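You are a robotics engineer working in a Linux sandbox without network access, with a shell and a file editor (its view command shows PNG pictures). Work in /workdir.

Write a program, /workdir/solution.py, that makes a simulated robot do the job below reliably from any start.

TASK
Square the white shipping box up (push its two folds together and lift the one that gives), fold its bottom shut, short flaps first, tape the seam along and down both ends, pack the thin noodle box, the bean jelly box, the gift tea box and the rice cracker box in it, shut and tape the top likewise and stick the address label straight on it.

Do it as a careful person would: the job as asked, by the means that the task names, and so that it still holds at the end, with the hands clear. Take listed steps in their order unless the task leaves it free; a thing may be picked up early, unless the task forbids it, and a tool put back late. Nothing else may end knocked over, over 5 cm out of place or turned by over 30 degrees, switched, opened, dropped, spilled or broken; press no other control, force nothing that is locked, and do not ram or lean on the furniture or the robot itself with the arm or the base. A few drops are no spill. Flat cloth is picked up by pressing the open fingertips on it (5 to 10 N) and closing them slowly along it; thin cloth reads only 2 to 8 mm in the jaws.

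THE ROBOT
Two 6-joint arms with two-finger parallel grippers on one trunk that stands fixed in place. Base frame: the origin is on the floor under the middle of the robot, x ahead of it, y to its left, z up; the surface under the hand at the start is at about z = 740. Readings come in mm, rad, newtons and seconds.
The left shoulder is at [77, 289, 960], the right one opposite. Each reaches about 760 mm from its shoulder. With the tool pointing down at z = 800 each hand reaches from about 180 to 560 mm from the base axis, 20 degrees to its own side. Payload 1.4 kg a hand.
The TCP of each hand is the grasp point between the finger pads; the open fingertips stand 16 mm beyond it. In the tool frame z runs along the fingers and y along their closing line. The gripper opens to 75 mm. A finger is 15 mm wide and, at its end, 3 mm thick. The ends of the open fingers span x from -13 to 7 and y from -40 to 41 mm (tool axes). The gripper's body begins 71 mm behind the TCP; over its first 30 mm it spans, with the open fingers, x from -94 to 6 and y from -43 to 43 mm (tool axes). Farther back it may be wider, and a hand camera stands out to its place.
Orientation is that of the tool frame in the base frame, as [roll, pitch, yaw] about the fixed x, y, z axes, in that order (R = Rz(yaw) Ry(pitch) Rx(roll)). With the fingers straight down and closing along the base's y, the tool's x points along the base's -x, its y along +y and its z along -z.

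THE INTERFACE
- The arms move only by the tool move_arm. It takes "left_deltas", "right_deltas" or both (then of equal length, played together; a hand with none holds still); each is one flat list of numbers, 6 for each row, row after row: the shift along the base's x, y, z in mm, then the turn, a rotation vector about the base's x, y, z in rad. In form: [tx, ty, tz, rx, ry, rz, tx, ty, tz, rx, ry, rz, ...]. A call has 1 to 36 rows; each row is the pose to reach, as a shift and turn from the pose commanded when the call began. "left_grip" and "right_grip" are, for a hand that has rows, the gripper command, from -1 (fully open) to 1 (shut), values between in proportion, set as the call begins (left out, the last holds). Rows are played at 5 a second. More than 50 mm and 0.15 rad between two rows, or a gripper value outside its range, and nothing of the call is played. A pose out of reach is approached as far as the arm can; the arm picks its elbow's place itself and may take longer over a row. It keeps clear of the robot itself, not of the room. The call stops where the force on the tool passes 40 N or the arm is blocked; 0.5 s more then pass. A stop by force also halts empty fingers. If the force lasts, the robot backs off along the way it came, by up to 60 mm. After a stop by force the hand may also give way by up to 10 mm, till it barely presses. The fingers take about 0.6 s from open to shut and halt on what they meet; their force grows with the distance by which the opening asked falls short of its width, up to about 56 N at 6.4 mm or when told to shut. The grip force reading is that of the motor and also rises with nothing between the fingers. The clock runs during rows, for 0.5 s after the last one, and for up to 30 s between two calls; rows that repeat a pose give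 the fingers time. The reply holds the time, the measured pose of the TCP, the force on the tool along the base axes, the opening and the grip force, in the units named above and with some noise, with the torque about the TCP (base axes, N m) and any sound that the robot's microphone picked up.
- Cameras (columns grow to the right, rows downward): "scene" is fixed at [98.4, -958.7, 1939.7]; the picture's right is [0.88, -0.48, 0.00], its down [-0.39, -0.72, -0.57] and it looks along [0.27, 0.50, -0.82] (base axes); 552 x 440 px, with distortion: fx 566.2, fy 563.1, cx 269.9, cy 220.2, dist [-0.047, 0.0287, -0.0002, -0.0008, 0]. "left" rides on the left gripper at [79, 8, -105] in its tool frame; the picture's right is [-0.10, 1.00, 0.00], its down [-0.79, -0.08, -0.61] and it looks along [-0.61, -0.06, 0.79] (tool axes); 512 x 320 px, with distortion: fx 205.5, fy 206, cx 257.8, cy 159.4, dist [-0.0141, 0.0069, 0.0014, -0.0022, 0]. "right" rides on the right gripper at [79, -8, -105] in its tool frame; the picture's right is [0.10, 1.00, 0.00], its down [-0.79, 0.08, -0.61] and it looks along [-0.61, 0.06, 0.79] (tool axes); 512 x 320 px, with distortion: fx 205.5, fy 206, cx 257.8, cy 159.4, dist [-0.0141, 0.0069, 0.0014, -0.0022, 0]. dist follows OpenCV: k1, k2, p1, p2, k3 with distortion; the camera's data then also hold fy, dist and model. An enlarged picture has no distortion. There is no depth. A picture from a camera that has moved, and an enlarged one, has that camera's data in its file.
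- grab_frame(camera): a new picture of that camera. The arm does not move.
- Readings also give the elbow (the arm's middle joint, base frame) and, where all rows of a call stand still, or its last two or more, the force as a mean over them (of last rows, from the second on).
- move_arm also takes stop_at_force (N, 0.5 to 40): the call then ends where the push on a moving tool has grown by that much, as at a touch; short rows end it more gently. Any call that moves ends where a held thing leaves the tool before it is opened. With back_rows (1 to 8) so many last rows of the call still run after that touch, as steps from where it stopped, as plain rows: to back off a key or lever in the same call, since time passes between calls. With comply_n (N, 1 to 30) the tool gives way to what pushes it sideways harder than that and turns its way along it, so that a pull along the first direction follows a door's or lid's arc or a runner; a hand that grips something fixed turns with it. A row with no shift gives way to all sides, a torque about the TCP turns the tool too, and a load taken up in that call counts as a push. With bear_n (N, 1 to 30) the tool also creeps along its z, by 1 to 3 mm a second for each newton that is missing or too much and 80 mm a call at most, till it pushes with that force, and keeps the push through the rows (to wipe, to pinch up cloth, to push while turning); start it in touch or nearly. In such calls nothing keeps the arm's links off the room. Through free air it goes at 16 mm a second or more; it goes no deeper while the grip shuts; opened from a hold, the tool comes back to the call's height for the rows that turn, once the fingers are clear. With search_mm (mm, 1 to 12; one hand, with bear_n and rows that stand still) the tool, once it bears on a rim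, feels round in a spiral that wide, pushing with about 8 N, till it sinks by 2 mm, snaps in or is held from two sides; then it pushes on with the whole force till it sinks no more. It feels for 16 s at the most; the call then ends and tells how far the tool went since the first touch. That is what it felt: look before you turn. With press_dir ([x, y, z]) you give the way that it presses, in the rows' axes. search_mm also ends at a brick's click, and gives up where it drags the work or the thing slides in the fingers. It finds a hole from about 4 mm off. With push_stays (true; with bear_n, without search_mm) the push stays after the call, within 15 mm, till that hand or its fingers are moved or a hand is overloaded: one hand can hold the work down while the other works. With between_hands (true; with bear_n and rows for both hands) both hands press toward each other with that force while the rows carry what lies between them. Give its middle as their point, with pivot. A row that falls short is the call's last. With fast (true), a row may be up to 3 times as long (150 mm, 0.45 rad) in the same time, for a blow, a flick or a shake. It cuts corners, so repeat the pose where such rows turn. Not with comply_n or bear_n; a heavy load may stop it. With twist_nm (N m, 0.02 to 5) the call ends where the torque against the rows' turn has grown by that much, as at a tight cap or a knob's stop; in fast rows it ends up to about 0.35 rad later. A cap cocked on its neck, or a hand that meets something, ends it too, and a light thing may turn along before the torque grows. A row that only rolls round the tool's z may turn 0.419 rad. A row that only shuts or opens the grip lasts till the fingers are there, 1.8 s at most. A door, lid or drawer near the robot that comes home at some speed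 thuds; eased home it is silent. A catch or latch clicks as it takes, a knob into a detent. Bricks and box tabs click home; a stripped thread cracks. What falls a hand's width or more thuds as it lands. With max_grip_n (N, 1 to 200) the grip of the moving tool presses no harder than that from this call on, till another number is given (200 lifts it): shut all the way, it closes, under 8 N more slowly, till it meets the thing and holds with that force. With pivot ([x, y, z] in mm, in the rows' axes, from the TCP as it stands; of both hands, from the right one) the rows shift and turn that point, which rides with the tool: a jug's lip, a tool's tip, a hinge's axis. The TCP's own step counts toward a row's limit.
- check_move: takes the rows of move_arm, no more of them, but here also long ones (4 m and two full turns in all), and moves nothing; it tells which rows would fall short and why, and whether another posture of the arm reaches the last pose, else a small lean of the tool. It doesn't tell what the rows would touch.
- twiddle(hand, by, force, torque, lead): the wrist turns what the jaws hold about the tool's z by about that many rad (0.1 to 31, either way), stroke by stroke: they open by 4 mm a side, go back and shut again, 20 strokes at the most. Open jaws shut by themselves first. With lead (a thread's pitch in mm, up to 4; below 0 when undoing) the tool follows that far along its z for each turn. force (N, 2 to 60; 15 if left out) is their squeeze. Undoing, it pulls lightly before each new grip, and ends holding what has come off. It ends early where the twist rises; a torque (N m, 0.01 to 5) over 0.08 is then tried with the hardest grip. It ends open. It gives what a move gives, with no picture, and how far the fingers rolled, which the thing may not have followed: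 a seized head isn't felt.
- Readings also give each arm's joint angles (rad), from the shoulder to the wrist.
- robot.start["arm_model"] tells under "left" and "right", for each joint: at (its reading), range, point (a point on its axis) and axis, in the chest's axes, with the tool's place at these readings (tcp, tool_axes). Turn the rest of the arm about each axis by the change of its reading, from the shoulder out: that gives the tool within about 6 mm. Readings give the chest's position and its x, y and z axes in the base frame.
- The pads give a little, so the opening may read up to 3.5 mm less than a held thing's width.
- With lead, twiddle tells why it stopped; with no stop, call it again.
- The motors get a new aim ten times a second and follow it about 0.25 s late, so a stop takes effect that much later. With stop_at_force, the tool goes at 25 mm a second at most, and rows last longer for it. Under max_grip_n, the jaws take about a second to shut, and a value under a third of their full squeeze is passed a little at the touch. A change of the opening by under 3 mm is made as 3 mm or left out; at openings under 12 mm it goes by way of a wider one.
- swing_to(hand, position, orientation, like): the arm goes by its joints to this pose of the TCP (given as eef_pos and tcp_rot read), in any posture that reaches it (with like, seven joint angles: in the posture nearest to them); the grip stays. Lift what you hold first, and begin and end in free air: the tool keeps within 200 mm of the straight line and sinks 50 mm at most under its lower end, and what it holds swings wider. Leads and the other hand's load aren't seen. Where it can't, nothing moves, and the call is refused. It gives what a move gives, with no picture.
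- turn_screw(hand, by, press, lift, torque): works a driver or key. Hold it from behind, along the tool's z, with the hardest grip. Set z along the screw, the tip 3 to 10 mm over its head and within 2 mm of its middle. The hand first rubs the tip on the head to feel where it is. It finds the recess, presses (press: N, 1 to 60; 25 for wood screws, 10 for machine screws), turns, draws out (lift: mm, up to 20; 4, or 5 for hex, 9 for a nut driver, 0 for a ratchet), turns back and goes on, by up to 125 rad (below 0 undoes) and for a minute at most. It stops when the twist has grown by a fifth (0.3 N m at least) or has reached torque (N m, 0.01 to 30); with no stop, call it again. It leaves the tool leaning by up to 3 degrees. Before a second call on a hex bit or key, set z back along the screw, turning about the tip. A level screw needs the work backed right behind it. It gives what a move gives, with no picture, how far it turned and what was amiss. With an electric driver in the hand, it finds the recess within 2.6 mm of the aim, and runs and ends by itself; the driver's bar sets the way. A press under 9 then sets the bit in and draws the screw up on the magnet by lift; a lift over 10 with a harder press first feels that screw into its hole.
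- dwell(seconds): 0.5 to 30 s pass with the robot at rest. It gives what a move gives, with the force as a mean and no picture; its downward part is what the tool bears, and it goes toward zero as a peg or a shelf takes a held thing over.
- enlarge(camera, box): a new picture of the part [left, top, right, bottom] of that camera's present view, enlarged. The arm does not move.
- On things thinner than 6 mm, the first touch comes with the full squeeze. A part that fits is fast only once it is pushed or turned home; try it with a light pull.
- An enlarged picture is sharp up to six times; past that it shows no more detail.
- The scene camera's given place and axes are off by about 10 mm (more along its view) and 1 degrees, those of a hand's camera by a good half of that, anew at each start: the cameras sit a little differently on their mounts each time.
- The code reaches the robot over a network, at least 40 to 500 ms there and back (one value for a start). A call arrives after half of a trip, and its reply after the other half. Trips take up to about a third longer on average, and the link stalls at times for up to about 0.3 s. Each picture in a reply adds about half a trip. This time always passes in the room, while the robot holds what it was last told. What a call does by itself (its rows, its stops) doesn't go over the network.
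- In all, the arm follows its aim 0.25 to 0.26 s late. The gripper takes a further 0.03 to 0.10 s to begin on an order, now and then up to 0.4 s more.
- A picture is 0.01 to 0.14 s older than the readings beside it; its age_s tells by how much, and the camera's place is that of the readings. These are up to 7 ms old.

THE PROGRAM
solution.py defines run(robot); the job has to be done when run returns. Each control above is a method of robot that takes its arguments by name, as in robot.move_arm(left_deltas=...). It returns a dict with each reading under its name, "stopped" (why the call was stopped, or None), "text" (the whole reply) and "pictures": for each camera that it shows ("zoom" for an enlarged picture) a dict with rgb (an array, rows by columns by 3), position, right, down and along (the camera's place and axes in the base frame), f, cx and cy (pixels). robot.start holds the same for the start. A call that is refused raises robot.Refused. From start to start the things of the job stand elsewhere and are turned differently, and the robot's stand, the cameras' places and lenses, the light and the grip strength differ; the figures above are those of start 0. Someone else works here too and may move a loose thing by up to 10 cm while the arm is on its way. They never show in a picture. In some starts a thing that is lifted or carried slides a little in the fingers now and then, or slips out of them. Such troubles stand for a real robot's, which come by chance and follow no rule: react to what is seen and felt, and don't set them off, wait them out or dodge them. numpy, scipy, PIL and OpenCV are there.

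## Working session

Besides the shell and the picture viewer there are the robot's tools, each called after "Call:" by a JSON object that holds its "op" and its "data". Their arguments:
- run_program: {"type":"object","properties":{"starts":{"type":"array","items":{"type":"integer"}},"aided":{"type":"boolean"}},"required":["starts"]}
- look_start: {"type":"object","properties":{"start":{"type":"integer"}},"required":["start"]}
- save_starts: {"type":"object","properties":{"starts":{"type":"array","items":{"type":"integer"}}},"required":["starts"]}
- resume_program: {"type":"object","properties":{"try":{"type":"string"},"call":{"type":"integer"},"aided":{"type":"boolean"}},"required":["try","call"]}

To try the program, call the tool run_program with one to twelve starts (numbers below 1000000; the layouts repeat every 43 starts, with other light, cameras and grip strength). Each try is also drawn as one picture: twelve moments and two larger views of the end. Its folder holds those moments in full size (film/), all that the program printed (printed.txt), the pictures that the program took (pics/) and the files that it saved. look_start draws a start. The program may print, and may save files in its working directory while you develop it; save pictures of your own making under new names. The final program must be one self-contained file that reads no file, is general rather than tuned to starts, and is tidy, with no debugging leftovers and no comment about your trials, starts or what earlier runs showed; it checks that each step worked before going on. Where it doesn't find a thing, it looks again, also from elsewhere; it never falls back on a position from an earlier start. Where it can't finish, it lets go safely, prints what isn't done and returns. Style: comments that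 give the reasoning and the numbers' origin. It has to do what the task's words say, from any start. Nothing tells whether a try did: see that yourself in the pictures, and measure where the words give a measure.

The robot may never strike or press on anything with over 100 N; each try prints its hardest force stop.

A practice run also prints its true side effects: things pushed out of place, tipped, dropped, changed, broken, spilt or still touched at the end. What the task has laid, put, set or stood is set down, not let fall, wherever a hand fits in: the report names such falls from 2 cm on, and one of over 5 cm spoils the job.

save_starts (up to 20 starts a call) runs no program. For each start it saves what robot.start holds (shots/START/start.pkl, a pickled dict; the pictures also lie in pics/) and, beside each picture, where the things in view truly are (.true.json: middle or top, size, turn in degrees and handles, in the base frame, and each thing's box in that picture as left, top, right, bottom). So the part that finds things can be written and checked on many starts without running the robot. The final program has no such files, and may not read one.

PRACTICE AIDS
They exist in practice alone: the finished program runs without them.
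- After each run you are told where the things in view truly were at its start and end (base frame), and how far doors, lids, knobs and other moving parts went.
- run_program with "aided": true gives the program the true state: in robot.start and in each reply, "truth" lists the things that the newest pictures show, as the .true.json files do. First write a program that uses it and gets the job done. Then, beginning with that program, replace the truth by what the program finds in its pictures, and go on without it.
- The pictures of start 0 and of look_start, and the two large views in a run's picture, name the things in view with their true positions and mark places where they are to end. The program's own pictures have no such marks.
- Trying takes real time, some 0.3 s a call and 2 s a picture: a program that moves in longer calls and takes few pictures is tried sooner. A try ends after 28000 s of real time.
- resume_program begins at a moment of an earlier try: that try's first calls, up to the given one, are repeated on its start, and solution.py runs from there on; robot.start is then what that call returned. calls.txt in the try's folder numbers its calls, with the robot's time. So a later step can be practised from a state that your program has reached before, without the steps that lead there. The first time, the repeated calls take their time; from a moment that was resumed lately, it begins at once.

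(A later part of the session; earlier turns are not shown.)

```bash
cd /workdir && cat src/vision.py
```

```text
from core import *


# ---------------------------------------------------------------- seeing

def colour(hue, width=22.0):
    """A channel that is high where a picture has a strong colour of this hue (degrees)."""
    def channel(rgb):
        r, g, b = np.moveaxis(rgb / (rgb.max(2, keepdims=True) + 15), 2, 0)
        x, y = r - (g + b) / 2, 0.866 * (g - b)
        ahead, beside = x * cosd(hue) + y * sind(hue), y * cosd(hue) - x * sind(hue)
        return np.maximum(ahead - 0.4 * np.abs(beside) / np.tan(np.radians(width)), 0)
    return channel


def white(rgb):
    """Brightness on a log scale, so that an edge is as strong in any exposure."""
    return np.log(rgb.min(2) + 25)


def dark(rgb):
    return -np.log(rgb.max(2) + 25)


RED, BROWN, GREEN, BLUE, PURPLE = colour(0, 14), colour(28, 16), colour(120, 30), colour(215), colour(272)


class View:
    """A hand camera's picture without its distortion, and where it was truly taken."""

    def __init__(self, picture, hand, arms, joints, gaps):
        self.hand, self.arms, self.joints, self.gaps = hand, arms, joints, gaps
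        self.focus, self.centre = vec(picture['f'], picture.get('fy', picture['f'])), vec(picture['cx'], picture['cy'])
        lens = np.array([[self.focus[0], 0, self.centre[0]], [0, self.focus[1], self.centre[1]], [0, 0, 1]])
        flat = lambda image: cv2.undistort(image.astype(np.float32), lens, np.array(picture.get('dist', np.zeros(5)), float))
        self.covered = flat(np.ones(picture['rgb'].shape[:2])) > 0.99
        rgb = cv2.GaussianBlur(flat(picture['rgb']), (0, 0), 0.7)
        grey = rgb[(rgb.min(2) > 0.7 * rgb.max(2)) & (rgb.min(2) > 70)].sum(0) + 1      # table, card and walls
        self.rgb = (rgb * grey.mean() / grey).astype(np.float32)
        p, R = arms[hand].chain(joints[hand])[:2]
        axes = Rotation.from_matrix(np.c_[picture['right'], picture['down'], picture['along']]).as_matrix()
        self.mount = R.T @ (picture['position'] - p), R.T @ axes
        self.sag = arms[hand].sag(joints[hand])
        self.images = {}
        self.update()

    def image(self, channel):
        if channel not in self.images:
            self.images[channel] = np.float32(channel(self.rgb))
        return self.images[channel]

    def camera(self, error):
        p, R = self.arms[self.hand].true_pose(self.joints[self.hand], error, self.sag)
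        return p + R @ (self.mount[0] + self.mount[1] @ error[11:14]), R @ self.mount[1] @ expm(error[14:17])

    def update(self):
        """Takes over the arms' present calibration, and masks out what the robot hides."""
        self.place, self.axes = self.camera(self.arms[self.hand].error)
        hidden = np.uint8(~self.covered)
        for h, arm in self.arms.items():
            for part in arm.parts(self.joints[h], self.gaps[h])[:3 if h == self.hand else None]:
                rim = (part[:, None, :3] + (part[:, 3:, None] + 5) * np.vstack([self.axes.T, -self.axes.T])).reshape(-1, 3)
                rim = rim[(rim - self.place) @ self.axes[:, 2] > 15]
                if len(rim) > 2:
                    cv2.fillConvexPoly(hidden, cv2.convexHull(np.int32(self.project(rim).clip(-4000, 4000))), 1)
        hidden[[0, -1]] = hidden[:, [0, -1]] = 1
        self.clear = cv2.dilate(hidden, np.ones((5, 5))) == 0

    def project(self, points, camera=None):
        place, axes = camera or (self.place, self.axes)
        local = (points - place) @ axes
        return local[..., :2] / np.maximum(local[..., 2:], 1) * self.focus + self.centre

    def on_level(self, pixels, height):
        """The points at this height that these pixels show."""
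        rays = np.c_[(pixels - self.centre) / self.focus, np.ones(len(pixels))] @ self.axes.T
        return self.place + rays * (height - self.place[2]) / np.minimum(rays[:, 2:], -1e-3)

    def index(self, pixels):
        rows, columns = self.clear.shape
        return np.clip(pixels[..., 1] + 0.5, 0, rows - 1).astype(int), np.clip(pixels[..., 0] + 0.5, 0, columns - 1).astype(int)

    def detail(self, p):
        """How well the view shows the surroundings of a place on the table."""
        points = p + np.array([(a, b, 0) for a in (-50, 0, 50) for b in (-50, 0, 50)])
        sight = p - self.place
        shown = self.clear[self.index(self.project(points))].mean() * (sight @ self.axes[:, 2] > 30)
        return shown ** 2 * abs(sight[2]) / np.linalg.norm(sight) ** 3

    def sample(self, channel, points):
        """The channel's value at these points; nan where the view does not show them."""
        at = self.index(self.project(points))
        return np.where(self.clear[at], self.image(channel)[at], np.nan)

    def edge_distances(self, channel):
        """For each of 16 directions, the distance (px) to the nearest edge that rises that way."""
        dx, dy = (cv2.Sobel(cv2.GaussianBlur(self.image(channel), (0, 0), 0.7), cv2.CV_32F, *d) for d in ((1, 0), (0, 1)))
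        edges = (cv2.Canny(np.int16(1000 * dx), np.int16(1000 * dy), 130, 200, L2gradient=True) > 0) & self.clear
        angle = np.degrees(np.arctan2(dy, dx))
        return np.array([cv2.distanceTransform(np.uint8(~(edges & (np.abs(wrap(angle - 22.5 * k)) < 20))), cv2.DIST_L2, 3)
                         for k in range(16)]).clip(0, 99)

    def outline(self, points, along, inward, faces):
        """Where a shape's edge points lie in the picture, their normals there, and which of them can be seen."""
        pixels = self.project(points)
        step = self.project(points + along) - pixels
        length = np.linalg.norm(step, axis=-1, keepdims=True) + 1e-9
        normal = step[..., ::-1] * [-1, 1] / length
        normal *= np.where(((self.project(points + inward) - pixels) * normal).sum(-1, keepdims=True) < 0, -1, 1)
        sight = self.place - points
        a, b = ((sight * face).sum(-1) > 0 for face in faces)
        seen = (a ^ b) & (sight @ self.axes[:, 2] < -25) & self.clear[self.index(pixels)]
        return pixels, normal, seen

    def edges_near(self, shape, pose, reach):
        """The strongest edge within `reach` px of each of the shape's points: which points, where, normals, strengths, how many are in view."""
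        pixels, normal, seen = self.outline(*shape.at(pose))
        steps = np.arange(-reach - 1, reach + 1.01, 0.5)
        lines = pixels[:, None] + steps[:, None] * normal[:, None]
        beside = normal[:, None, ::-1] * [1.5, -1.5]
        image = self.image(shape.channel)
        profile = sum(map_coordinates(image, np.moveaxis(lines + k * beside, 2, 0)[::-1], order=1, mode='nearest') for k in (-1, 0, 1)) / 3
        rise = (profile[:, 2:] - profile[:, :-2]) * self.clear[self.index(lines[:, 1:-1])]
        peak = (rise[:, 1:-1] >= rise[:, :-2]) & (rise[:, 1:-1] > rise[:, 2:])
        best = np.argmax(peak * rise[:, 1:-1] * np.exp(-(steps[2:-2] / reach) ** 2), 1) + 1
        a, b, c = (rise[np.arange(len(best)), best + k] for k in (-1, 0, 1))
        offset = steps[best + 1] + 0.25 * np.clip((a - c) / np.minimum(a - 2 * b + c, -1e-9), -2, 2)
        found = np.flatnonzero(seen & (b > 0.025) & (b >= np.maximum(a, c)))
        return found, (pixels + offset[:, None] * normal)[found], normal[found], b[found], seen.sum()


class Shape:
    """A thing's edges as points in its own frame, whose origin lies on the table.

    An edge is (start, end, normal of one face, normal of the other, direction into the thing). It is seen where
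    just one of the faces looks at the camera, and there the channel rises into the thing."""

    def __init__(self, channel, edges, step, leans=1):
        self.channel, self.leans, rows = channel, leans, []
        for a, b, *directions in np.array(edges, float):
            n = max(1, round(np.linalg.norm(b - a) / step))
            rows += [(a + (b - a) * (k + 0.5) / n, unit(b - a), *directions) for k in range(n)]
        self.rows = np.array(rows).transpose(1, 0, 2)

    def at(self, pose):
        """pose: x, y, yaw and, if given, shear, height, roll and pitch (mm, degrees)."""
        x, y, yaw, shear, height, roll, pitch = np.r_[pose, np.zeros(7 - len(pose))]
        frame = np.eye(3)
        frame[[0, self.leans], self.leans] = sind(shear), cosd(shear)
        points, along, a, b, inward = self.rows @ (turn(Z, yaw) @ turn(X, roll) @ turn(Y, pitch) @ frame).T
        return points + vec(x, y, TABLE + height), along, inward, (a, b)


def cuboid(size, foot=(0, 0, 0)):
    """The edges of a cuboid whose underside's middle is at `foot`."""
    half, edges = vec(*size) / 2, []
    middle = vec(*foot) + half * Z
    for along, first, second in ((X, Y, Z), (Y, Z, X), (Z, X, Y)):
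        for a in (first, -first):
            for b in (second, -second):
                edges.append((middle + (a + b - along) * half, middle + (a + b + along) * half, a, b, -(a + b)))
    return edges


def border(*corners):
    """The edges of a level patch along these corners, which go round it counterclockwise."""
    corners = np.array(corners, float)
    return [(a, b, Z, -Z, unit(cross(Z, b - a))) for a, b in zip(corners, corners[1:])]


def search(shape, views, places, yaws, slack=5.0, shears=(0,)):
    """The poses of the grid that lay the shape's edges on those of the pictures best, within `slack` px; the best first."""
    places = np.c_[places, np.zeros(len(places))]
    turns = [(yaw, shear) for yaw in yaws for shear in shears]
    scores = np.zeros((len(turns), len(places)))
    for view in views:
        distances = view.edge_distances(shape.channel)
        for score, turned in zip(scores, turns):
            points, *rest = shape.at((0, 0, *turned))
            pixels, normal, seen = view.outline(points + places[:, None], *rest)
            direction = np.rint(np.arctan2(normal[..., 1], normal[..., 0]) * 8 / np.pi).astype(int) % 16
            match = np.maximum(1 - (distances[(direction, *view.index(pixels))] / slack) ** 2, 0)
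            score += (seen * (match - 0.3)).sum(1)              # 0.3: what a wrong pose finds by chance
    best = []
    for k in np.argsort(-scores, axis=None)[:400]:
        pose = np.r_[places[k % len(places), :2], turns[k // len(places)]]
        if len(best) < 4 and all(np.abs(pose - other).max() > 17 for other in best):
            best.append(pose)
    return best


def grid(centre, reach, step):
    steps = np.arange(-(reach // step), reach // step + 1) * step
    return np.array([(centre[0] + a, centre[1] + b) for a in steps for b in steps if np.hypot(a, b) <= reach + step / 2])


class Match:
    """A shape's pose, refined on the pictures. spread: how far each of the pose's numbers may plausibly be off."""

    def __init__(self, shape, views, pose, spread=(15, 15, 8), reaches=(7, 4, 2.5)):
        self.shape, self.views = shape, views
        free = np.flatnonzero(spread)
        start = np.r_[pose, np.zeros(7 - len(pose))]
        scale = np.eye(7)[free] * np.array(spread)[free, None]
        x = np.zeros(len(free))
        for reach in reaches:
            self.edges = [view.edges_near(shape, start + x @ scale, reach) for view in views]
            x = least_squares(lambda x: np.r_[self.misses(start + x @ scale), x], x, loss='cauchy', f_scale=reach / 3.5, max_nfev=12).x
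        self.pose = start + x @ scale
        hit = np.abs(self.misses(self.pose)) < 1.2
        self.hits, self.seen = int(hit.sum()), sum(e[4] for e in self.edges)
        self.share = self.hits / max(self.seen, 1)
        self.score = hit @ np.minimum(np.concatenate([e[3] for e in self.edges]) / 0.07, 1) - 0.3 * self.seen      # shadows have soft edges

    def misses(self, pose, cameras=None):
        points = self.shape.at(pose)[0]
        return np.concatenate([((view.project(points[found], cameras and cameras[k]) - pixels) * normal).sum(1)
                               for k, (view, (found, pixels, normal, *_)) in enumerate(zip(self.views, self.edges))])


def best_match(shape, views, poses, **options):
    return max((Match(shape, views, pose, **options) for pose in poses), key=lambda match: match.score)


def nearby(shape, views, guess, good, shears=(0,)):
    """The shape within 30 mm and 9 degrees of the guess, if that share of its edges is found there."""
    poses = search(shape, views, grid(guess, 30, 6), guess[2] + np.arange(-9, 10, 3), 4, shears)
    match = best_match(shape, views, poses, spread=(15, 15, 8, max(shears)))
    return match if match.hits >= 20 and match.share >= good else None


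def around(shape, views, guess, good, shears=(0,)):
    """The shape near the guess, or else as far from it as a push or a slip may have taken it."""
    wide = lambda: search(shape, views, grid(guess, 170, 10), guess[2] + np.arange(-40, 41, 5), 6)
    return nearby(shape, views, guess, good, shears) or best_match(shape, views, wide(), spread=(15, 15, 8, max(shears)))


def locate(shape, views, height, yaws, channel=None, reach=45, allowed=lambda p: True):
    """Finds a coloured thing anywhere on the table: patches of its colour tell where to try its shape."""
    spots = []
    for view in views:
        strong = np.uint8((view.image(channel or shape.channel) > 0.2) & view.clear)
        _, _, stats, middles = cv2.connectedComponentsWithStats(cv2.morphologyEx(strong, cv2.MORPH_CLOSE, np.ones((5, 5))))
        for p, area in zip(view.on_level(middles[1:], TABLE + height), stats[1:, cv2.CC_STAT_AREA]):
            if 15 < area < 25000 and 170 < p[0] < 820 and -900 < p[1] < 500 and allowed(p):
                spots.append(p)
    spots, matches = np.array(spots), []
    while len(spots) and len(matches) < 4:
        near = np.linalg.norm(spots - spots[:, None], axis=2) < 35
        group = near[near.sum(1).argmax()]
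        p, spots = spots[group].mean(0), spots[~group]
        close = sorted(views, key=lambda view: -view.detail(p))[:4]
        matches.append(best_match(shape, close, search(shape, close, grid(p, reach, 7), yaws, slack=4)))
    return max((m for m in matches if allowed(m.pose)), key=lambda m: m.score, default=None)


def flat_carton():
    """The flaps of the flat carton's upper layer; the origin lies under the middle of the lower layer's long wall."""
    edges = []
    for left, right, end in ((-117, 47, 133), (53, 287, 137)):
        at = lambda along, across: (along, across, np.interp(along, [-120, 50], [7.5, 13.5]))
        edges += border(at(right, 56), at(right, end), at(left, end), at(left, 56))
        edges += border(at(left, -56), at(left, -end), at(right, -end), at(right, -56))
    return Shape(white, edges, 12)


def panel(middle, a, b, normal):
    """The edges of a rectangle that reaches by a and by b either way from its middle, seen from one side only."""
    return [(middle + side - along, middle + side + along, normal, 0 * Z, -unit(side)) for side, along in ((a, b), (-a, b), (b, a), (-b, a))]


class Carton(Shape):
    """The opened carton as white panels between dark slots and creases.

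    axis: the way the tube runs; flaps: at which of its ends (-1, 1) the flaps still stand out."""

    def __init__(self, axis, flaps):
        across = Y + Z - axis
        low, high = (137 if end in flaps else 52.3 for end in (-1, 1))
        self.size = 247 * X + 177 * across + (low + high) * axis
        middle, edges = self.size[2] / 2 * Z + (low - high) / 2 * axis, []
        for out, along, far, half, hinge in ((X, across, 123.5, 88.5, 47), (across, X, 88.5, 123.5, 50.5)):
            for n in (out, -out):
                edges += panel(middle + far * n, (half - 1) * along, (hinge - 1) * axis, n)
                for end in flaps:
                    edges += panel(middle + far * n + end * (hinge + 43.5) * axis, (half - 6.5) * along, 42.5 * axis, n)
        for end in {-1, 1} - set(flaps):
            edges += panel(middle + end * 52.3 * axis, 117 * X, 87 * across, end * axis)
        self.shears = (-12, 0, 12) if len(flaps) == 2 else (0,)
        super().__init__(white, edges, 16, leans=int(across.argmax()))


def short_flap_ends(height):
    """The free edges of the two short flaps when they lie flat."""
    return Shape(white, border((34, 78, height), (34, -78, height)) + border((-34, -78, height), (-34, 78, height)), 6)


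FLAT = flat_carton()
TUBE, STANDING, BOTTOM_UP = Carton(Y, (-1, 1)), Carton(Z, (-1, 1)), Carton(Z, (-1,))
LYING, OPEN, SHUT = Carton(Y, (-1,)), Carton(Z, (1,)), Carton(Z, ())
# The gun's blue handle and hub; its x points from the handle to the roller.
GUN = Shape(BLUE, cuboid((128, 22, 32), (-89.5, -18, 13))
            + border(*[(37.5 + 36.5 * cosd(a), 9 + 36.5 * sind(a), 55) for a in range(0, 361, 18)]), 10)
# The white of the label on its feeder; its x points to the red band, which takes the last 14 of its 114 mm.
LABEL = Shape(white, border((43, -38, 75), (43, 38, 75), (-57, 38, 75), (-57, -38, 75), (43, -38, 75)), 8)
GOODS = {'thin noodle box': ((140, 48, 28), BLUE), 'bean jelly box': ((130, 40, 30), PURPLE),
         'gift tea box': ((100, 52, 40), GREEN), 'rice cracker box': ((90, 54, 40), BROWN)}

# What the makers' figures allow an arm's errors to be (see Arm.error).
ERRORS = np.r_[np.radians([1, 1, 1, 3, 3, 3, 0.7, 1.2]), 4, 3, 2, 5, 5, 7, np.radians([0.5, 0.5, 0.5])]
UNCALIBRATED = dict(spread=(30, 30, 10, 0, 15, 4, 4), reaches=(14, 9, 5, 2.5))


def calibrate(arms, views, guess):
    """Finds both arms' errors, and the flat carton's pose, from views of it. Returns the pose and the views that agree."""
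    matches = []
    for view in views:          # at first each view finds the carton by itself, with all six freedoms
        poses = search(FLAT, [view], grid(guess, 90, 12), guess[2] + np.arange(-15, 16, 5), slack=9)
        matches.append(best_match(FLAT, [view], poses[:2], **UNCALIBRATED))
    matches = [m for m in matches if m.share > 0.7 and m.hits > 30]
    if not matches:
        return guess, []
    x = np.r_[np.zeros(34), np.median([m.pose[:3] for m in matches], 0)]
    errors = lambda x: dict(zip(HANDS, x[:34].reshape(2, 17) * ERRORS))

    def misses(x):
        error = errors(x)
        return np.concatenate([m.misses(x[34:], [m.views[0].camera(error[m.views[0].hand])]) for m in matches])

    for scale in (6, 1.5, 0.8):
        # A view's points err together, so three px count as one standard deviation.
        robust = lambda r: np.sign(r) * scale * np.sqrt(np.log1p((r / scale) ** 2))
        x = least_squares(lambda x: np.r_[robust(misses(x)) / 2, x[:34]], x, max_nfev=12).x
        for h in HANDS:
            arms[h].error = errors(x)[h]
        for view in views:
            view.update()
        matches = [Match(FLAT, [view], x[34:], spread=(1, 1, 0.3), reaches=(scale + 2,)) for view in views]
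        matches = [m for m in matches if m.share > 0.6 and m.hits > 15]
        if not matches:
            break
    return x[34:], [m.views[0] for m in matches]


def table_edge(views, flat):
    """The x of the table's near edge, which runs along y: nearer than that, the views show the brown floor."""
    xs = np.arange(120, flat[0], 3.0)
    points = np.array([[(x, y, TABLE) for y in range(-600, 200, 20)] for x in xs])
    brown = np.concatenate([view.sample(BROWN, points) for view in views], 1)
    share = (brown > 0.15).sum(1) / (np.isfinite(brown).sum(1) + 1)
    return xs[share > 0.25].max(initial=xs[0])
```

```bash
cd /workdir && cat src/survey.py
```

```text
from vision import *

# ---------------------------------------------------------------- the job

# Joint angles (degrees) at which a hand is out of the other's way and its camera shows the working place.
WATCH = {'left': (-15, -20, 95, 70, 70, -45), 'right': (-55, 10, 85, 70, 45, -100)}
# Postures, all 120 mm or more over the table, that turn every joint widely and between them show the whole table.
TOUR = {'left': [(-65, 5, 115, 45, 40, -100), (10, 25, 145, -60, 55, -80), (10, 10, 115, -10, 45, -85), (5, -20, 150, 10, 90, -45),
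                 (40, 0, 125, 40, 130, -100), (25, 20, 95, 55, 120, -70), (10, 50, 25, 70, 85, -60), (10, 50, 60, 70, 50, -20),
                 (10, 5, 135, 15, 35, 70), (10, 15, 120, 70, 70, 15), (-50, 30, 105, 75, 55, -35), (5, 20, 110, 75, 40, -95)],
        'right': [(-35, 15, 160, -65, 70, -70), (-35, 0, 160, -50, 55, -70), (-15, 45, 80, 40, 145, -90), (-15, 15, 100, 60, 130, -95),
                  (50, 20, 120, 70, 110, -15), (55, 35, 100, 35, 145, -100), (50, -5, 150, -10, 135, 90), (30, 35, 75, 75, 105, 90),
                  (-50, 20, 130, 75, 45, 65), (-30, 30, 100, 65, 50, 95), (-20, 15, 130, 65, 35, -55), (-45, 45, 70, 60, 35, -95)]}

# Further postures from which to look for a thing that the hands at rest do not see.
ASIDE = {'left': [(10, -15, 85, 65, 100, -50), (10, 25, 60, 70, 70, -20)], 'right': [(-25, -10, 75, 65, 80, -85), (-45, 30, 50, 70, 100, 0)]}


class Block:
    """Something box-shaped on the table. u is its long axis, v = z x u."""

    def __init__(self, pose, size):
        self.pose, self.c, self.yaw, self.size = vec(*pose[:3]), vec(pose[0], pose[1], TABLE), pose[2], vec(*size)
        self.u, self.v = turn(Z, self.yaw).T[:2]

    def at(self, along, across=0.0, up=0.0):
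        """A point measured from the middle of the top."""
        return self.c + along * self.u + across * self.v + (self.size[2] + up) * Z

    def distance(self, points):
        d = np.abs((points - self.c) @ np.c_[self.u, self.v, Z]) - self.size * [0.5, 0.5, 1]
        return np.linalg.norm(np.maximum(d, 0), axis=-1) + np.minimum(d.max(-1), 0)

    def outline(self):
        s = np.linspace(-0.5, 0.5, 11)
        rim = np.array([(a, b) for a in s for b in s if max(abs(a), abs(b)) == 0.5]) * self.size[:2]
        return self.c + rim @ np.array([self.u, self.v])


class Survey(Robot):
    def look(self, *hands):
        views = []
        for h in hands or HANDS:
            picture = self.call('grab_frame', camera=h)['pictures'][h]
            views.append(View(picture, h, self.arm, {k: self.joints(k) for k in HANDS}, {k: self.gap(k) for k in HANDS}))
        return views

    def rest(self, *hands):
        hands = hands or HANDS
        self.swing(**{h: np.radians(WATCH[h]) for h in hands}, hold=1, grip={h: 1 for h in hands})

    def tour(self):
        views = []
        for h in HANDS:
            for posture in TOUR[h]:
                self.swing(**{h: np.radians(posture)}, hold=2)
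                views += self.look(h)
            self.rest(h)
        return views

    def survey(self):
        """Calibrates the arms on the flat carton and finds everything on the table."""
        self.rest()
        for _ in range(3):                      # again if the carton was moved meanwhile
            views = self.look()
            wide = lambda view: search(FLAT, [view], grid((420, -180), 260, 14), range(-135, -44, 6), slack=9)
            first = max((best_match(FLAT, [view], wide(view), **UNCALIBRATED) for view in views), key=lambda m: m.score)
            views += self.tour()
            pose, agreed = calibrate(self.arm, views, first.pose[:3])
            if all(sum(view.hand == h for view in agreed) >= 8 for h in HANDS):
                break
        else:
            raise Trouble('the flat carton is not to be seen')
        self.take_stock(pose, views)

    def take_stock(self, flat, views):
        self.flat = flat
        self.edge = table_edge(views, flat)
        self.gun = self.find_gun(views)
        self.label = self.find_label(views)
        self.goods = {name: self.find_item(name, views) for name in GOODS}

    def find(self, what, finder, views, good=0.5):
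        """The match that finder(views) gives; where it is not sure, the hands look from elsewhere."""
        for more in (self.look, self.look_aside, None):
            match = finder(views)
            self.note('   find', what, match and (match.pose[:4], match.hits, int(match.seen), round(match.score)))  #dev
            if match and match.hits >= 20 and match.share >= good:
                return match
            if more:
                self.rest()
                views = more()
        raise Trouble(f'{what} is not to be seen')

    def look_aside(self):
        views = self.look()
        for h in HANDS:
            for posture in ASIDE[h]:
                self.swing(**{h: np.radians(posture)}, hold=2)
                views += self.look(h)
            self.rest(h)
        return views

    def find_flat(self, views):
        return self.find('the flat carton', lambda views: around(FLAT, views, self.flat, 0.75), views, 0.65).pose[:3]

    def find_gun(self, views, near=None):
        anywhere = lambda views: locate(GUN, views, 40, range(-60, 91, 8), reach=125, allowed=lambda p: p[1] < -330)
        return self.find('the tape gun', lambda views: (near is not None and nearby(GUN, views, near, 0.55)) or anywhere(views), views).pose[:3]

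    def find_label(self, views, near=None):
        anywhere = lambda views: locate(LABEL, views, 75, range(-60, 61, 8), RED, 70, lambda p: p[0] > 380 and -250 < p[1] < 330)
        return self.find('the label', lambda views: (near is not None and nearby(LABEL, views, near, 0.55)) or anywhere(views), views).pose[:3]

    def match_item(self, name, views, near=None):
        size, channel = GOODS[name]
        shape = Shape(channel, cuboid(size), 8)
        return ((near is not None and nearby(shape, views, near, 0.55))
                or locate(shape, views, size[2] / 2, range(0, 180, 12), allowed=lambda p: p[0] > self.edge and p[1] > -330))

    def find_item(self, name, views, near=None):
        return Block(self.find('the ' + name, lambda views: self.match_item(name, views, near), views).pose, GOODS[name][0])

    def check_goods(self, views):
        """Follows the goods that these views show. Returns whether someone has moved one."""
        before = dict(self.goods)
        for name, item in before.items():
            match = self.match_item(name, views, item.pose)
            if match and match.hits >= 20 and match.share >= 0.55:
                self.goods[name] = Block(match.pose, item.size)
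        moved = [(name, item.pose, self.goods[name].pose) for name, item in before.items() if np.linalg.norm(self.goods[name].c - item.c) > 6]  #dev
        if moved: self.note('   MOVED', moved)  #dev
        return any(np.linalg.norm(self.goods[name].c - item.c) > 10 for name, item in before.items())

    def find_box(self, *states, guess=None):
        """Finds the carton, and returns which of these states it is in."""
        guess = self.box.pose if guess is None else guess
        finder = lambda views: max((around(state, views, guess, 0.42, state.shears) for state in states), key=lambda match: match.score)
        self.note('box', truth=True)  #dev
        match = self.find('the carton', finder, self.look(), 0.38)
        self.box, self.shear = Block(match.pose, match.shape.size), match.pose[3]
        return match.shape

    def follow_box(self, shape, hand, spread=(6, 6, 3)):
        """Corrects the carton's place by what a hand sees of it in the midst of its work. Returns the share of the edges found."""
        views, pose = self.look(hand), self.box.pose
        match = best_match(shape, views, [pose] + search(shape, views, grid(pose, 2.5 * max(spread), 3), [pose[2]], 3), spread=spread)
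        self.note('   follow', pose, match.pose[:3], match.hits, int(match.seen))  #dev
        if match.hits >= 15 and match.share >= 0.4:
            self.box = Block(match.pose, self.box.size)
        return match.share
```

```bash
cd /workdir && cat src/steps1.py
```

```text
from survey import *

LONG, WIDE = 240.0, 170.0           # the carton between its creases; the card adds 3.5 mm all round
SIDE = {'left': -1, 'right': 1}


def part_of(pose, offset, size):
    """The block that lies at `offset` in the frame of a thing with this pose."""
    return Block(np.r_[pose[:2] + turn(Z, pose[2])[:2, :2] @ offset, pose[2]], size)


def flat_block(pose):
    return part_of(pose, (85, 0), (416, 274, 14))


def gun_blocks(pose):
    return [part_of(pose, (-90, -18), (128, 22, 45)), part_of(pose, (38, 9), (100, 100, 58)), part_of(pose, (110, -25), (88, 75, 58))]


def apart(some, others):
    return min(min(a.distance(b.outline()).min(), b.distance(a.outline()).min()) for a in some for b in others)


def poking(toward, lean, swing=0.0):
    """Fingers leaning `lean` degrees, their tips' edge level, pointing `toward` but turned `swing` degrees away from the robot."""
    away = cross(Z, toward) * np.sign(cross(Z, toward)[0])
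    ahead = cosd(swing) * toward + sind(swing) * away
    return tool(sind(lean) * ahead - cosd(lean) * Z, sind(swing) * toward - cosd(swing) * away)


# The outline of the shut fingers: points on their four edges, from the tip up (tool axes).
SHUT_FINGERS = np.array([(x, s * (3 + 0.33 * d), -d) for d in range(0, 50, 2) for s in (-1, 1)
                         for x in (6, -np.interp(d, [0, 24, 38, 52], [7, 22, 33, 50]))])


def against(p, n, R, edge):
    """The pose in which the shut fingers, their tip beside p, touch a wall that faces n and ends at the height `edge`."""
    points = SHUT_FINGERS @ R.T
    return by_tip(p - (points[points[:, 2] <= edge - p[2]] @ n).min() * n, R)


def raised(pose, by):
    return pose[0] + by * Z, pose[1]


class GunHold:
    """A grip on the gun's handle, `along` mm from the gun's middle, the fingers leaning toward the roll."""
    WEIGHT, CENTRE, ROLLER = 4.7, vec(22, -3, 29), vec(141.5, -50.5, 29)

    def __init__(self, along, lean, camera):
        self.grip = vec(along, -18, 29)
        self.axes = tool(sind(lean) * X - cosd(lean) * Z, camera * X)          # the tool's axes in the gun's

    def in_tool(self, point):
        return (point - self.grip) @ self.axes

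    def lying(self, gun, up=0.0, tilt=0.0):
        """The hand's pose at a gun that lies on the table."""
        G = turn(Z, gun[2])
        return vec(gun[0], gun[1], TABLE + up) + G @ self.grip, G @ turn(X, tilt) @ self.axes

    def rolling(self, roller, backward, lean, push=0 * Z):
        """The hand's pose with the roller at this point and the gun upright, its top leaning away from `backward`."""
        down = -cosd(lean) * Z - sind(lean) * backward
        side = cross(-Z, backward)
        R = np.c_[down, cross(side, down), side] @ self.axes
        return roller - R @ self.in_tool(self.ROLLER), R, push


# Only with the camera toward the roll do the wrist's limits allow taping; the gun has to be parked to suit that grip.
TAPING = GunHold(-53, 18, 1)


class Opening(Survey):
    def obstacles(self, but=None):
        feeder = part_of(self.label, (14, 0), (143, 120, 76))           # with the label's overhang
        return [feeder] + [item for name, item in self.goods.items() if name != but]

    def outward(self, h, p, lean, x=None):
        """Fingers leaning away from the arm's foot, which lengthens its reach."""
        ahead = unit((p - self.arm[h].base) * [1, 1, 0])
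        return tool(sind(lean) * ahead - cosd(lean) * Z, -ahead - Z if x is None else x)

    def spare(self, h, pose, blocks, gap=0.0):
        """How far the arm, with its hand at this pose, stays from the blocks."""
        balls = np.vstack(self.arm[h].parts(self.arm[h].posture(pose)[0], gap)[:7])
        return min((block.distance(balls[:, :3]) - balls[:, 3]).min() for block in blocks)

    def in_reach(self, h, pose):
        """A pose in free air, shifted toward the arm's foot or away from it as far as its reach demands."""
        inward = unit((self.arm[h].base - pose[0]) * [1, 1, 0])
        inward *= 1 if np.hypot(*(pose[0] + pose[1] @ WRIST - self.arm[h].base)[:2]) > 330 else -1
        shifted = lambda by: [(pose[0] + by * inward, pose[1])]
        return shifted(*self.choose(h, shifted, [(by,) for by in range(0, 200, 10)], 0.1))[0]

    def above(self, h, pose, height):
        return self.in_reach(h, raised(pose, TABLE + height - pose[0][2]))

    # ------------------------------------------------------------ making room

    def choose_station(self):
        """Where the carton is worked on: near the table's edge, clear of the things on the left, and in the left arm's reach."""
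        def merit(station):
            things = self.obstacles()
            turning = min(block.distance(vec(*station[:2], TABLE)) for block in things) - 152       # half the carton's diagonal
            spare = min(apart([flat_block(station)], things) - 5, turning - 10, self.left_lean(station)[1])
            return min(spare, 20) - abs(station[1] + 235) / 8 - station[0] / 8

        nearest = np.clip(self.edge + 115, 400, 450)
        stations = [vec(x, y, -90) for x in (nearest, nearest + 20) for y in range(-295, -210, 10)]
        self.station = max((s for s in stations if np.linalg.norm(s[:2] - self.arm['left'].base[:2]) < 685), key=merit)

    def choose_parking(self):
        """A pose for the gun, right of the carton and of the hand at its fold, in which the taping grip can take it."""
        keep_off = [flat_block(self.flat), part_of(self.station, (115, 0), (476, 274, 14))]
        spots = []
        for out in range(430, 521, 15):
            for bearing in range(-76, -39, 3):
                for yaw in bearing + vec(70, 76, 84):
                    grip = self.arm['right'].base + turn(Z, bearing) @ (out * X)
                    gun = np.r_[(grip - turn(Z, yaw) @ TAPING.grip)[:2], yaw]
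                    if gun[0] + 22 > self.edge + 35:                    # its weight well on the table
                        spots.append((min(apart(gun_blocks(gun), keep_off), 35) - abs(bearing + 55) / 3 - abs(out - 460) / 8, gun))
        for _, gun in sorted(spots, key=lambda spot: -spot[0]):
            if self.room('right', [TAPING.lying(gun, up) for up in (0, 45)]) > 0.14:
                return gun
        raise Trouble('there is no place to park the tape gun')

    def take_gun(self, hold, tilt=0.0):
        """Grips the gun where it lies. Returns False if it is not as expected, so that the caller plans anew."""
        at = lambda up: hold.lying(self.gun, up, tilt)
        self.swing(right=self.above('right', at(0), 150), hold=1, grip={'right': -0.7})
        before, self.gun = self.gun, self.find_gun(self.look('right'), self.gun)
        if np.abs(self.gun - before)[:3].max() > 10:
            return False
        self.move(right=at(45))
        self.settle(right=at(45))
        self.move(right=at(2), speed=50)
        self.grip('right', 1, 6, max_grip_n=200)
        if not 14 < self.gap('right') < 28:                             # the handle is 22 mm thick
            self.grip('right', -0.7)
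            self.move(right=at(60))
            return False
        self.arm['right'].load = (hold.WEIGHT, hold.in_tool(hold.CENTRE))
        return True

    def lay_gun(self, hold, gun):
        self.move(right=hold.lying(gun, 22))
        self.settle(right=hold.lying(gun, 22), within=3, tries=1)
        self.move(right=hold.lying(gun, 2), speed=40)
        self.arm['right'].load, self.arm['right'].works_at = (0.0, 0 * Z), TIP * Z
        self.move(right=hold.lying(gun, 1))
        self.grip('right', -0.7)
        self.move(right=[hold.lying(gun, 45), self.above('right', hold.lying(gun), 150)], hold=1)
        self.gun = gun

    def shift_gun(self, targets):
        """Carries the gun, just off the table, to the first of the targets that is in reach."""
        for _ in range(4):
            way = lambda target, hold, tilt: [hold.lying(self.gun, 0, tilt), hold.lying(self.gun, 45, tilt), hold.lying(target), hold.lying(target, 45)]
            target, hold, tilt = self.choose('right', way, [(target, GunHold(-72, lean, -1), tilt) for tilt in (0, -6, -12, -18)
                                                            for target in targets for lean in (0, 15, 30, 43)], 0.1)
            self.note('shift gun', self.gun, target, hold.axes[:, 2], tilt)  #dev
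            if self.take_gun(hold, tilt):
                self.move(right=hold.lying(self.gun, 24, tilt), speed=60)
                self.lay_gun(hold, target)
                self.gun = self.find_gun(self.look('right'), target)
                self.note('gun lies', self.gun, truth=True)  #dev
                if np.linalg.norm(self.gun[:2] - target[:2]) < 15 and abs(self.gun[2] - target[2]) < 6:
                    return
        raise Trouble('the tape gun does not go where it should')

    def make_room(self):
        self.home = self.gun
        self.choose_station()
        self.parking = self.choose_parking()
        self.shift_gun([self.parking])

    def dragging(self, h, start, shift, others, gap=0.0):
        """The way on which the fingertips, pressed on a thing's top, draw it along; None if there is no room for the hand."""
        end, push = start + shift, 1.5 * unit(shift) - 5 * Z
        for lean in range(0, 57, 8):
            at = lambda p, push=0 * Z: (*by_tip(p, self.outward(h, start, lean)), push)
            way = [at(start + 30 * Z), at(start + 8 * Z), at(start - 2 * Z, -5 * Z), at(start - 2 * Z, push), at(end - 2 * Z, push), at(end), at(end + 50 * Z)]
            if self.room(h, way, gap) > 0.08 and min(self.spare(h, at(p), others, gap) for p in (start, (start + end) / 2, end)) > 5:
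                return way
        return None

    def drag(self, grip, **ways):
        self.swing(**{h: self.above(h, way[0], 150) for h, way in ways.items()}, grip={h: grip for h in ways})
        self.move(**{h: way[0] for h, way in ways.items()})
        self.move(**{h: way[1:] for h, way in ways.items()}, speed=70)

    def left_stop(self, flat, how, off=0.0, up=0.0, push=0.0):
        """The left fingertips at the left fold; on the table they press down, so that they do not ride over it."""
        block = flat_block(flat)
        tip = block.c - (208 + off) * block.u + up * Z
        return (*by_tip(tip, poking(block.u, *how)), push * block.u - (up <= 0) * (2 + push / 5) * Z)

    def left_lean(self, flat):
        """The lean and swing in which the left hand best gets at the left fold, and how far it then stays from other things."""
        options = []
        for how in ((30, 0), (32, 25), (32, 45), (38, 0), (38, 25), (38, 45), (46, 25), (30, -20), (22, 0)):
            room = self.room('left', [self.left_stop(flat, how, *at) for at in ((10, 25), (-15, 0))])
            spare = min(100 * room, self.spare('left', self.left_stop(flat, how, 10), self.obstacles()))
            options.append((how, min(spare, 20)))
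            if spare > 12:
                break
        return max(options, key=lambda option: option[1])

    def drag_flat(self):
        """Draws the flat carton toward the station: by both ends if there is room for the left hand, which also turns it."""
        others, block = self.obstacles() + gun_blocks(self.gun), flat_block(self.flat)
        for share in (1, 0.6, 0.3):
            goal = flat_block(self.flat + share * (self.station - self.flat))
            way = lambda h, along: self.dragging(h, block.at(along, 0, min(0, along + 35) / 28), goal.at(along) - block.at(along), others, 75)
            for along in (175, 140, 100):
                left, right = way('left', -along), way('right', along)
                if left and right:
                    self.note('two', share, along)  #dev
                    return self.drag(-1, left=left, right=right)
        self.drag(-1, right=self.dragging('right', block.at(0), 50 * block.u + 30 * unit(goal.c - block.c), others, 75))

    def lay_out(self):
        """Brings the flat carton to the station."""
        for _ in range(9):
            self.rest()
            views = self.look()
            self.flat = self.find_flat(views)
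            if self.check_goods(views):
                self.choose_station()
            miss = np.abs(self.flat - self.station)
            self.note('flat', self.flat, self.station, truth=True)  #dev
            if miss[:2].max() < 16 and miss[2] < 6 and self.left_lean(self.flat)[1] > 3:
                return
            self.drag_flat()
        raise Trouble('the flat carton does not slide to the working place')

    # ------------------------------------------------------------ squaring

    def right_fold(self, flat, how, angle, off=0.0, push=0.0, up=0.0):
        """The right fingertips on the right fold when the carton has opened to this angle."""
        block = flat_block(flat)
        steep = np.interp(angle, [2, 70, 90, 110], [1, 35, 60, 75])     # along the diagonal at first, then from above
        out = cosd(steep) * block.u + sind(steep) * Z
        corner = block.c + (38 + WIDE * cosd(angle)) * block.u + (2.5 + WIDE * sind(angle) + up) * Z
        return (*by_tip(corner + off * out, poking(-block.u, *how)), -push * out)

    def crack_open(self, height):
        """Pushes the two folds together and lifts the right one. Returns how the hands stand, or None if it stayed flat.

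        height: of the right fingertips over the table. They have to meet the crease itself: 2 mm higher they
        slip over the fold, lower they only push the under layer."""
        flat = self.flat.copy()
        lean = self.left_lean(flat)[0]
        how = self.choose('right', lambda *how: [self.right_fold(flat, how, a, 12) for a in (2, 50, 90, 140)], [(20, 0), (20, 15), (22, 30)], 0.1)
        stop, fold = (lambda *a: self.left_stop(flat, lean, *a)), (lambda *a, **k: self.right_fold(flat, how, *a, **k))
        self.swing(left=self.above('left', stop(10), 110), right=self.above('right', fold(2, 9), 110), grip={'left': 1, 'right': 1})
        self.move(left=stop(10, 20), right=fold(2, 9, up=12))
        self.move(left=stop(10, -1), right=fold(2, 9, up=-13), speed=40)
        crease = self.tip('right')[2] + height
        up = crease - TABLE - 8.4
        for _ in range(8):
            self.move(right=fold(2, 6, up=up), speed=40)
            miss = crease - self.tip('right')[2]
            if abs(miss) < 0.5:
                break
            up += 0.8 * miss
        self.note('crease', crease, _, miss)  #dev
        self.move(left=stop(-14, -1), speed=20)                         # pushes the carton on to the right fingertips
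        flat[:2] += 5 * flat_block(flat).u[:2]
        self.move(left=stop(0, -1, 5), right=fold(2, push=5, up=up))
        self.move(left=stop(0, -1, 11), right=fold(5, push=11), hold=1)
        span = lambda: np.linalg.norm(self.tip('right') - self.tip('left'))
        before = span()
        if before > 390:
            self.move(left=[stop(0, -1, push) for push in (22, 22, 22, 11, 11)],
                      right=[fold(a, push=push) for a, push in ((7, 22), (17, 22), (17, 22), (20, 11), (36, 11))], speed=50, hold=1)
        self.note('span', before, before - span(), truth=True)  #dev
        if 10 < before - span() < 35:                                   # open to 38 degrees, the diagonal is 22 mm shorter
            return stop, fold
        self.move(left=stop(0, -2, 3), right=fold(20, push=3), speed=60)
        self.move(left=[stop(8, 30), stop(8, 90)], right=[fold(15, 30), fold(15, 30, up=60)], speed=50)
        return None

    def square(self):
        """Opens the flat carton to a tube, and bends it on to its stop: it springs back by about 45 degrees."""
        for height in (8.6, 7.8, 9.3, 8.4, 7.0, 10.0):
            self.lay_out()
            hands = self.crack_open(height)
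            if hands:
                break
            self.rest()
        else:
            raise Trouble('the flat carton does not open')
        stop, fold = hands
        self.move(left=stop(0, -2, 5), right=[fold(a, push=6) for a in (45, 58, 70, 82)], speed=70)
        self.move(left=stop(0, -1, 1), right=fold(93, push=9))
        self.move(left=[stop(12, 15), stop(45, 90), stop(160, 170)])
        self.move(right=[fold(a, push=7) for a in (105, 120, 134)], speed=60, hold=10)
        self.note('over', truth=True)  #dev
        self.move(right=[fold(a, push=push) for a, push in ((120, 4), (105, 2), (97, 0))] + [fold(97, up=25)], speed=50)
        self.move(right=self.above('right', fold(97), 260))
        self.rest()
        self.find_box(TUBE, guess=self.flat)

    def tumble(self, pinch, high, low, ahead, bias=0.0):
        """Tips the carton a quarter turn away from the robot: pinched off its middle by its ends, it swings by its own weight.

        pinch: across and height of the fingertips; they rise to `high`, go `ahead` of the station and sink to `low`.
        bias: how much higher the right ones take it."""
        box, station = self.box, Block(self.station, (0, 0, 0))

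        def at(h, how, p, u, off=0.0, push=0.0):
            inward = -SIDE[h] * u
            return (*by_tip(p - (LONG / 2 + 4 + off) * inward, poking(inward, *how)), push * inward)

        start = {h: box.c + pinch[0] * box.v + (pinch[1] + SIDE[h] * bias / 2) * Z for h in HANDS}
        top = station.at(0, ahead, high)
        end = station.at(0, ahead, low)
        over = lambda p: p * [1, 1, 0] + (TABLE + 200) * Z
        how = {h: self.choose(h, lambda *how: [at(h, how, over(start[h]), box.u, 50), at(h, how, start[h], box.u), at(h, how, top, station.u),
                                               at(h, how, over(end), station.u, 50)],
                              [(a, s) for s in (0, 20, 35) for a in (38, 46, 54)]) for h in HANDS}
        taking = lambda *a, **k: {h: at(h, how[h], start[h], box.u, *a, **k) for h in HANDS}
        both = lambda p, *a, **k: {h: at(h, how[h], p, station.u, *a, **k) for h in HANDS}
        self.swing(**{h: self.in_reach(h, at(h, how[h], over(start[h]), box.u, 50)) for h in HANDS}, grip={'left': 1, 'right': 1})
        self.move(**taking(12))
        self.settle(**taking(12))
        self.move(**taking(-6), speed=30)
        self.move(**taking(push=8))
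        self.note('pinch', truth=True)  #dev
        self.move(**both(top, push=8), speed=60, hold=6)
        self.note('top', truth=True)  #dev
        self.move(**both(end, push=8), speed=30)
        self.move(**{h: [both(end)[h], both(end, 30)[h]] for h in HANDS}, speed=60)
        self.move(**{h: self.in_reach(h, pose) for h, pose in both(over(end), 50).items()})
        self.rest()
```

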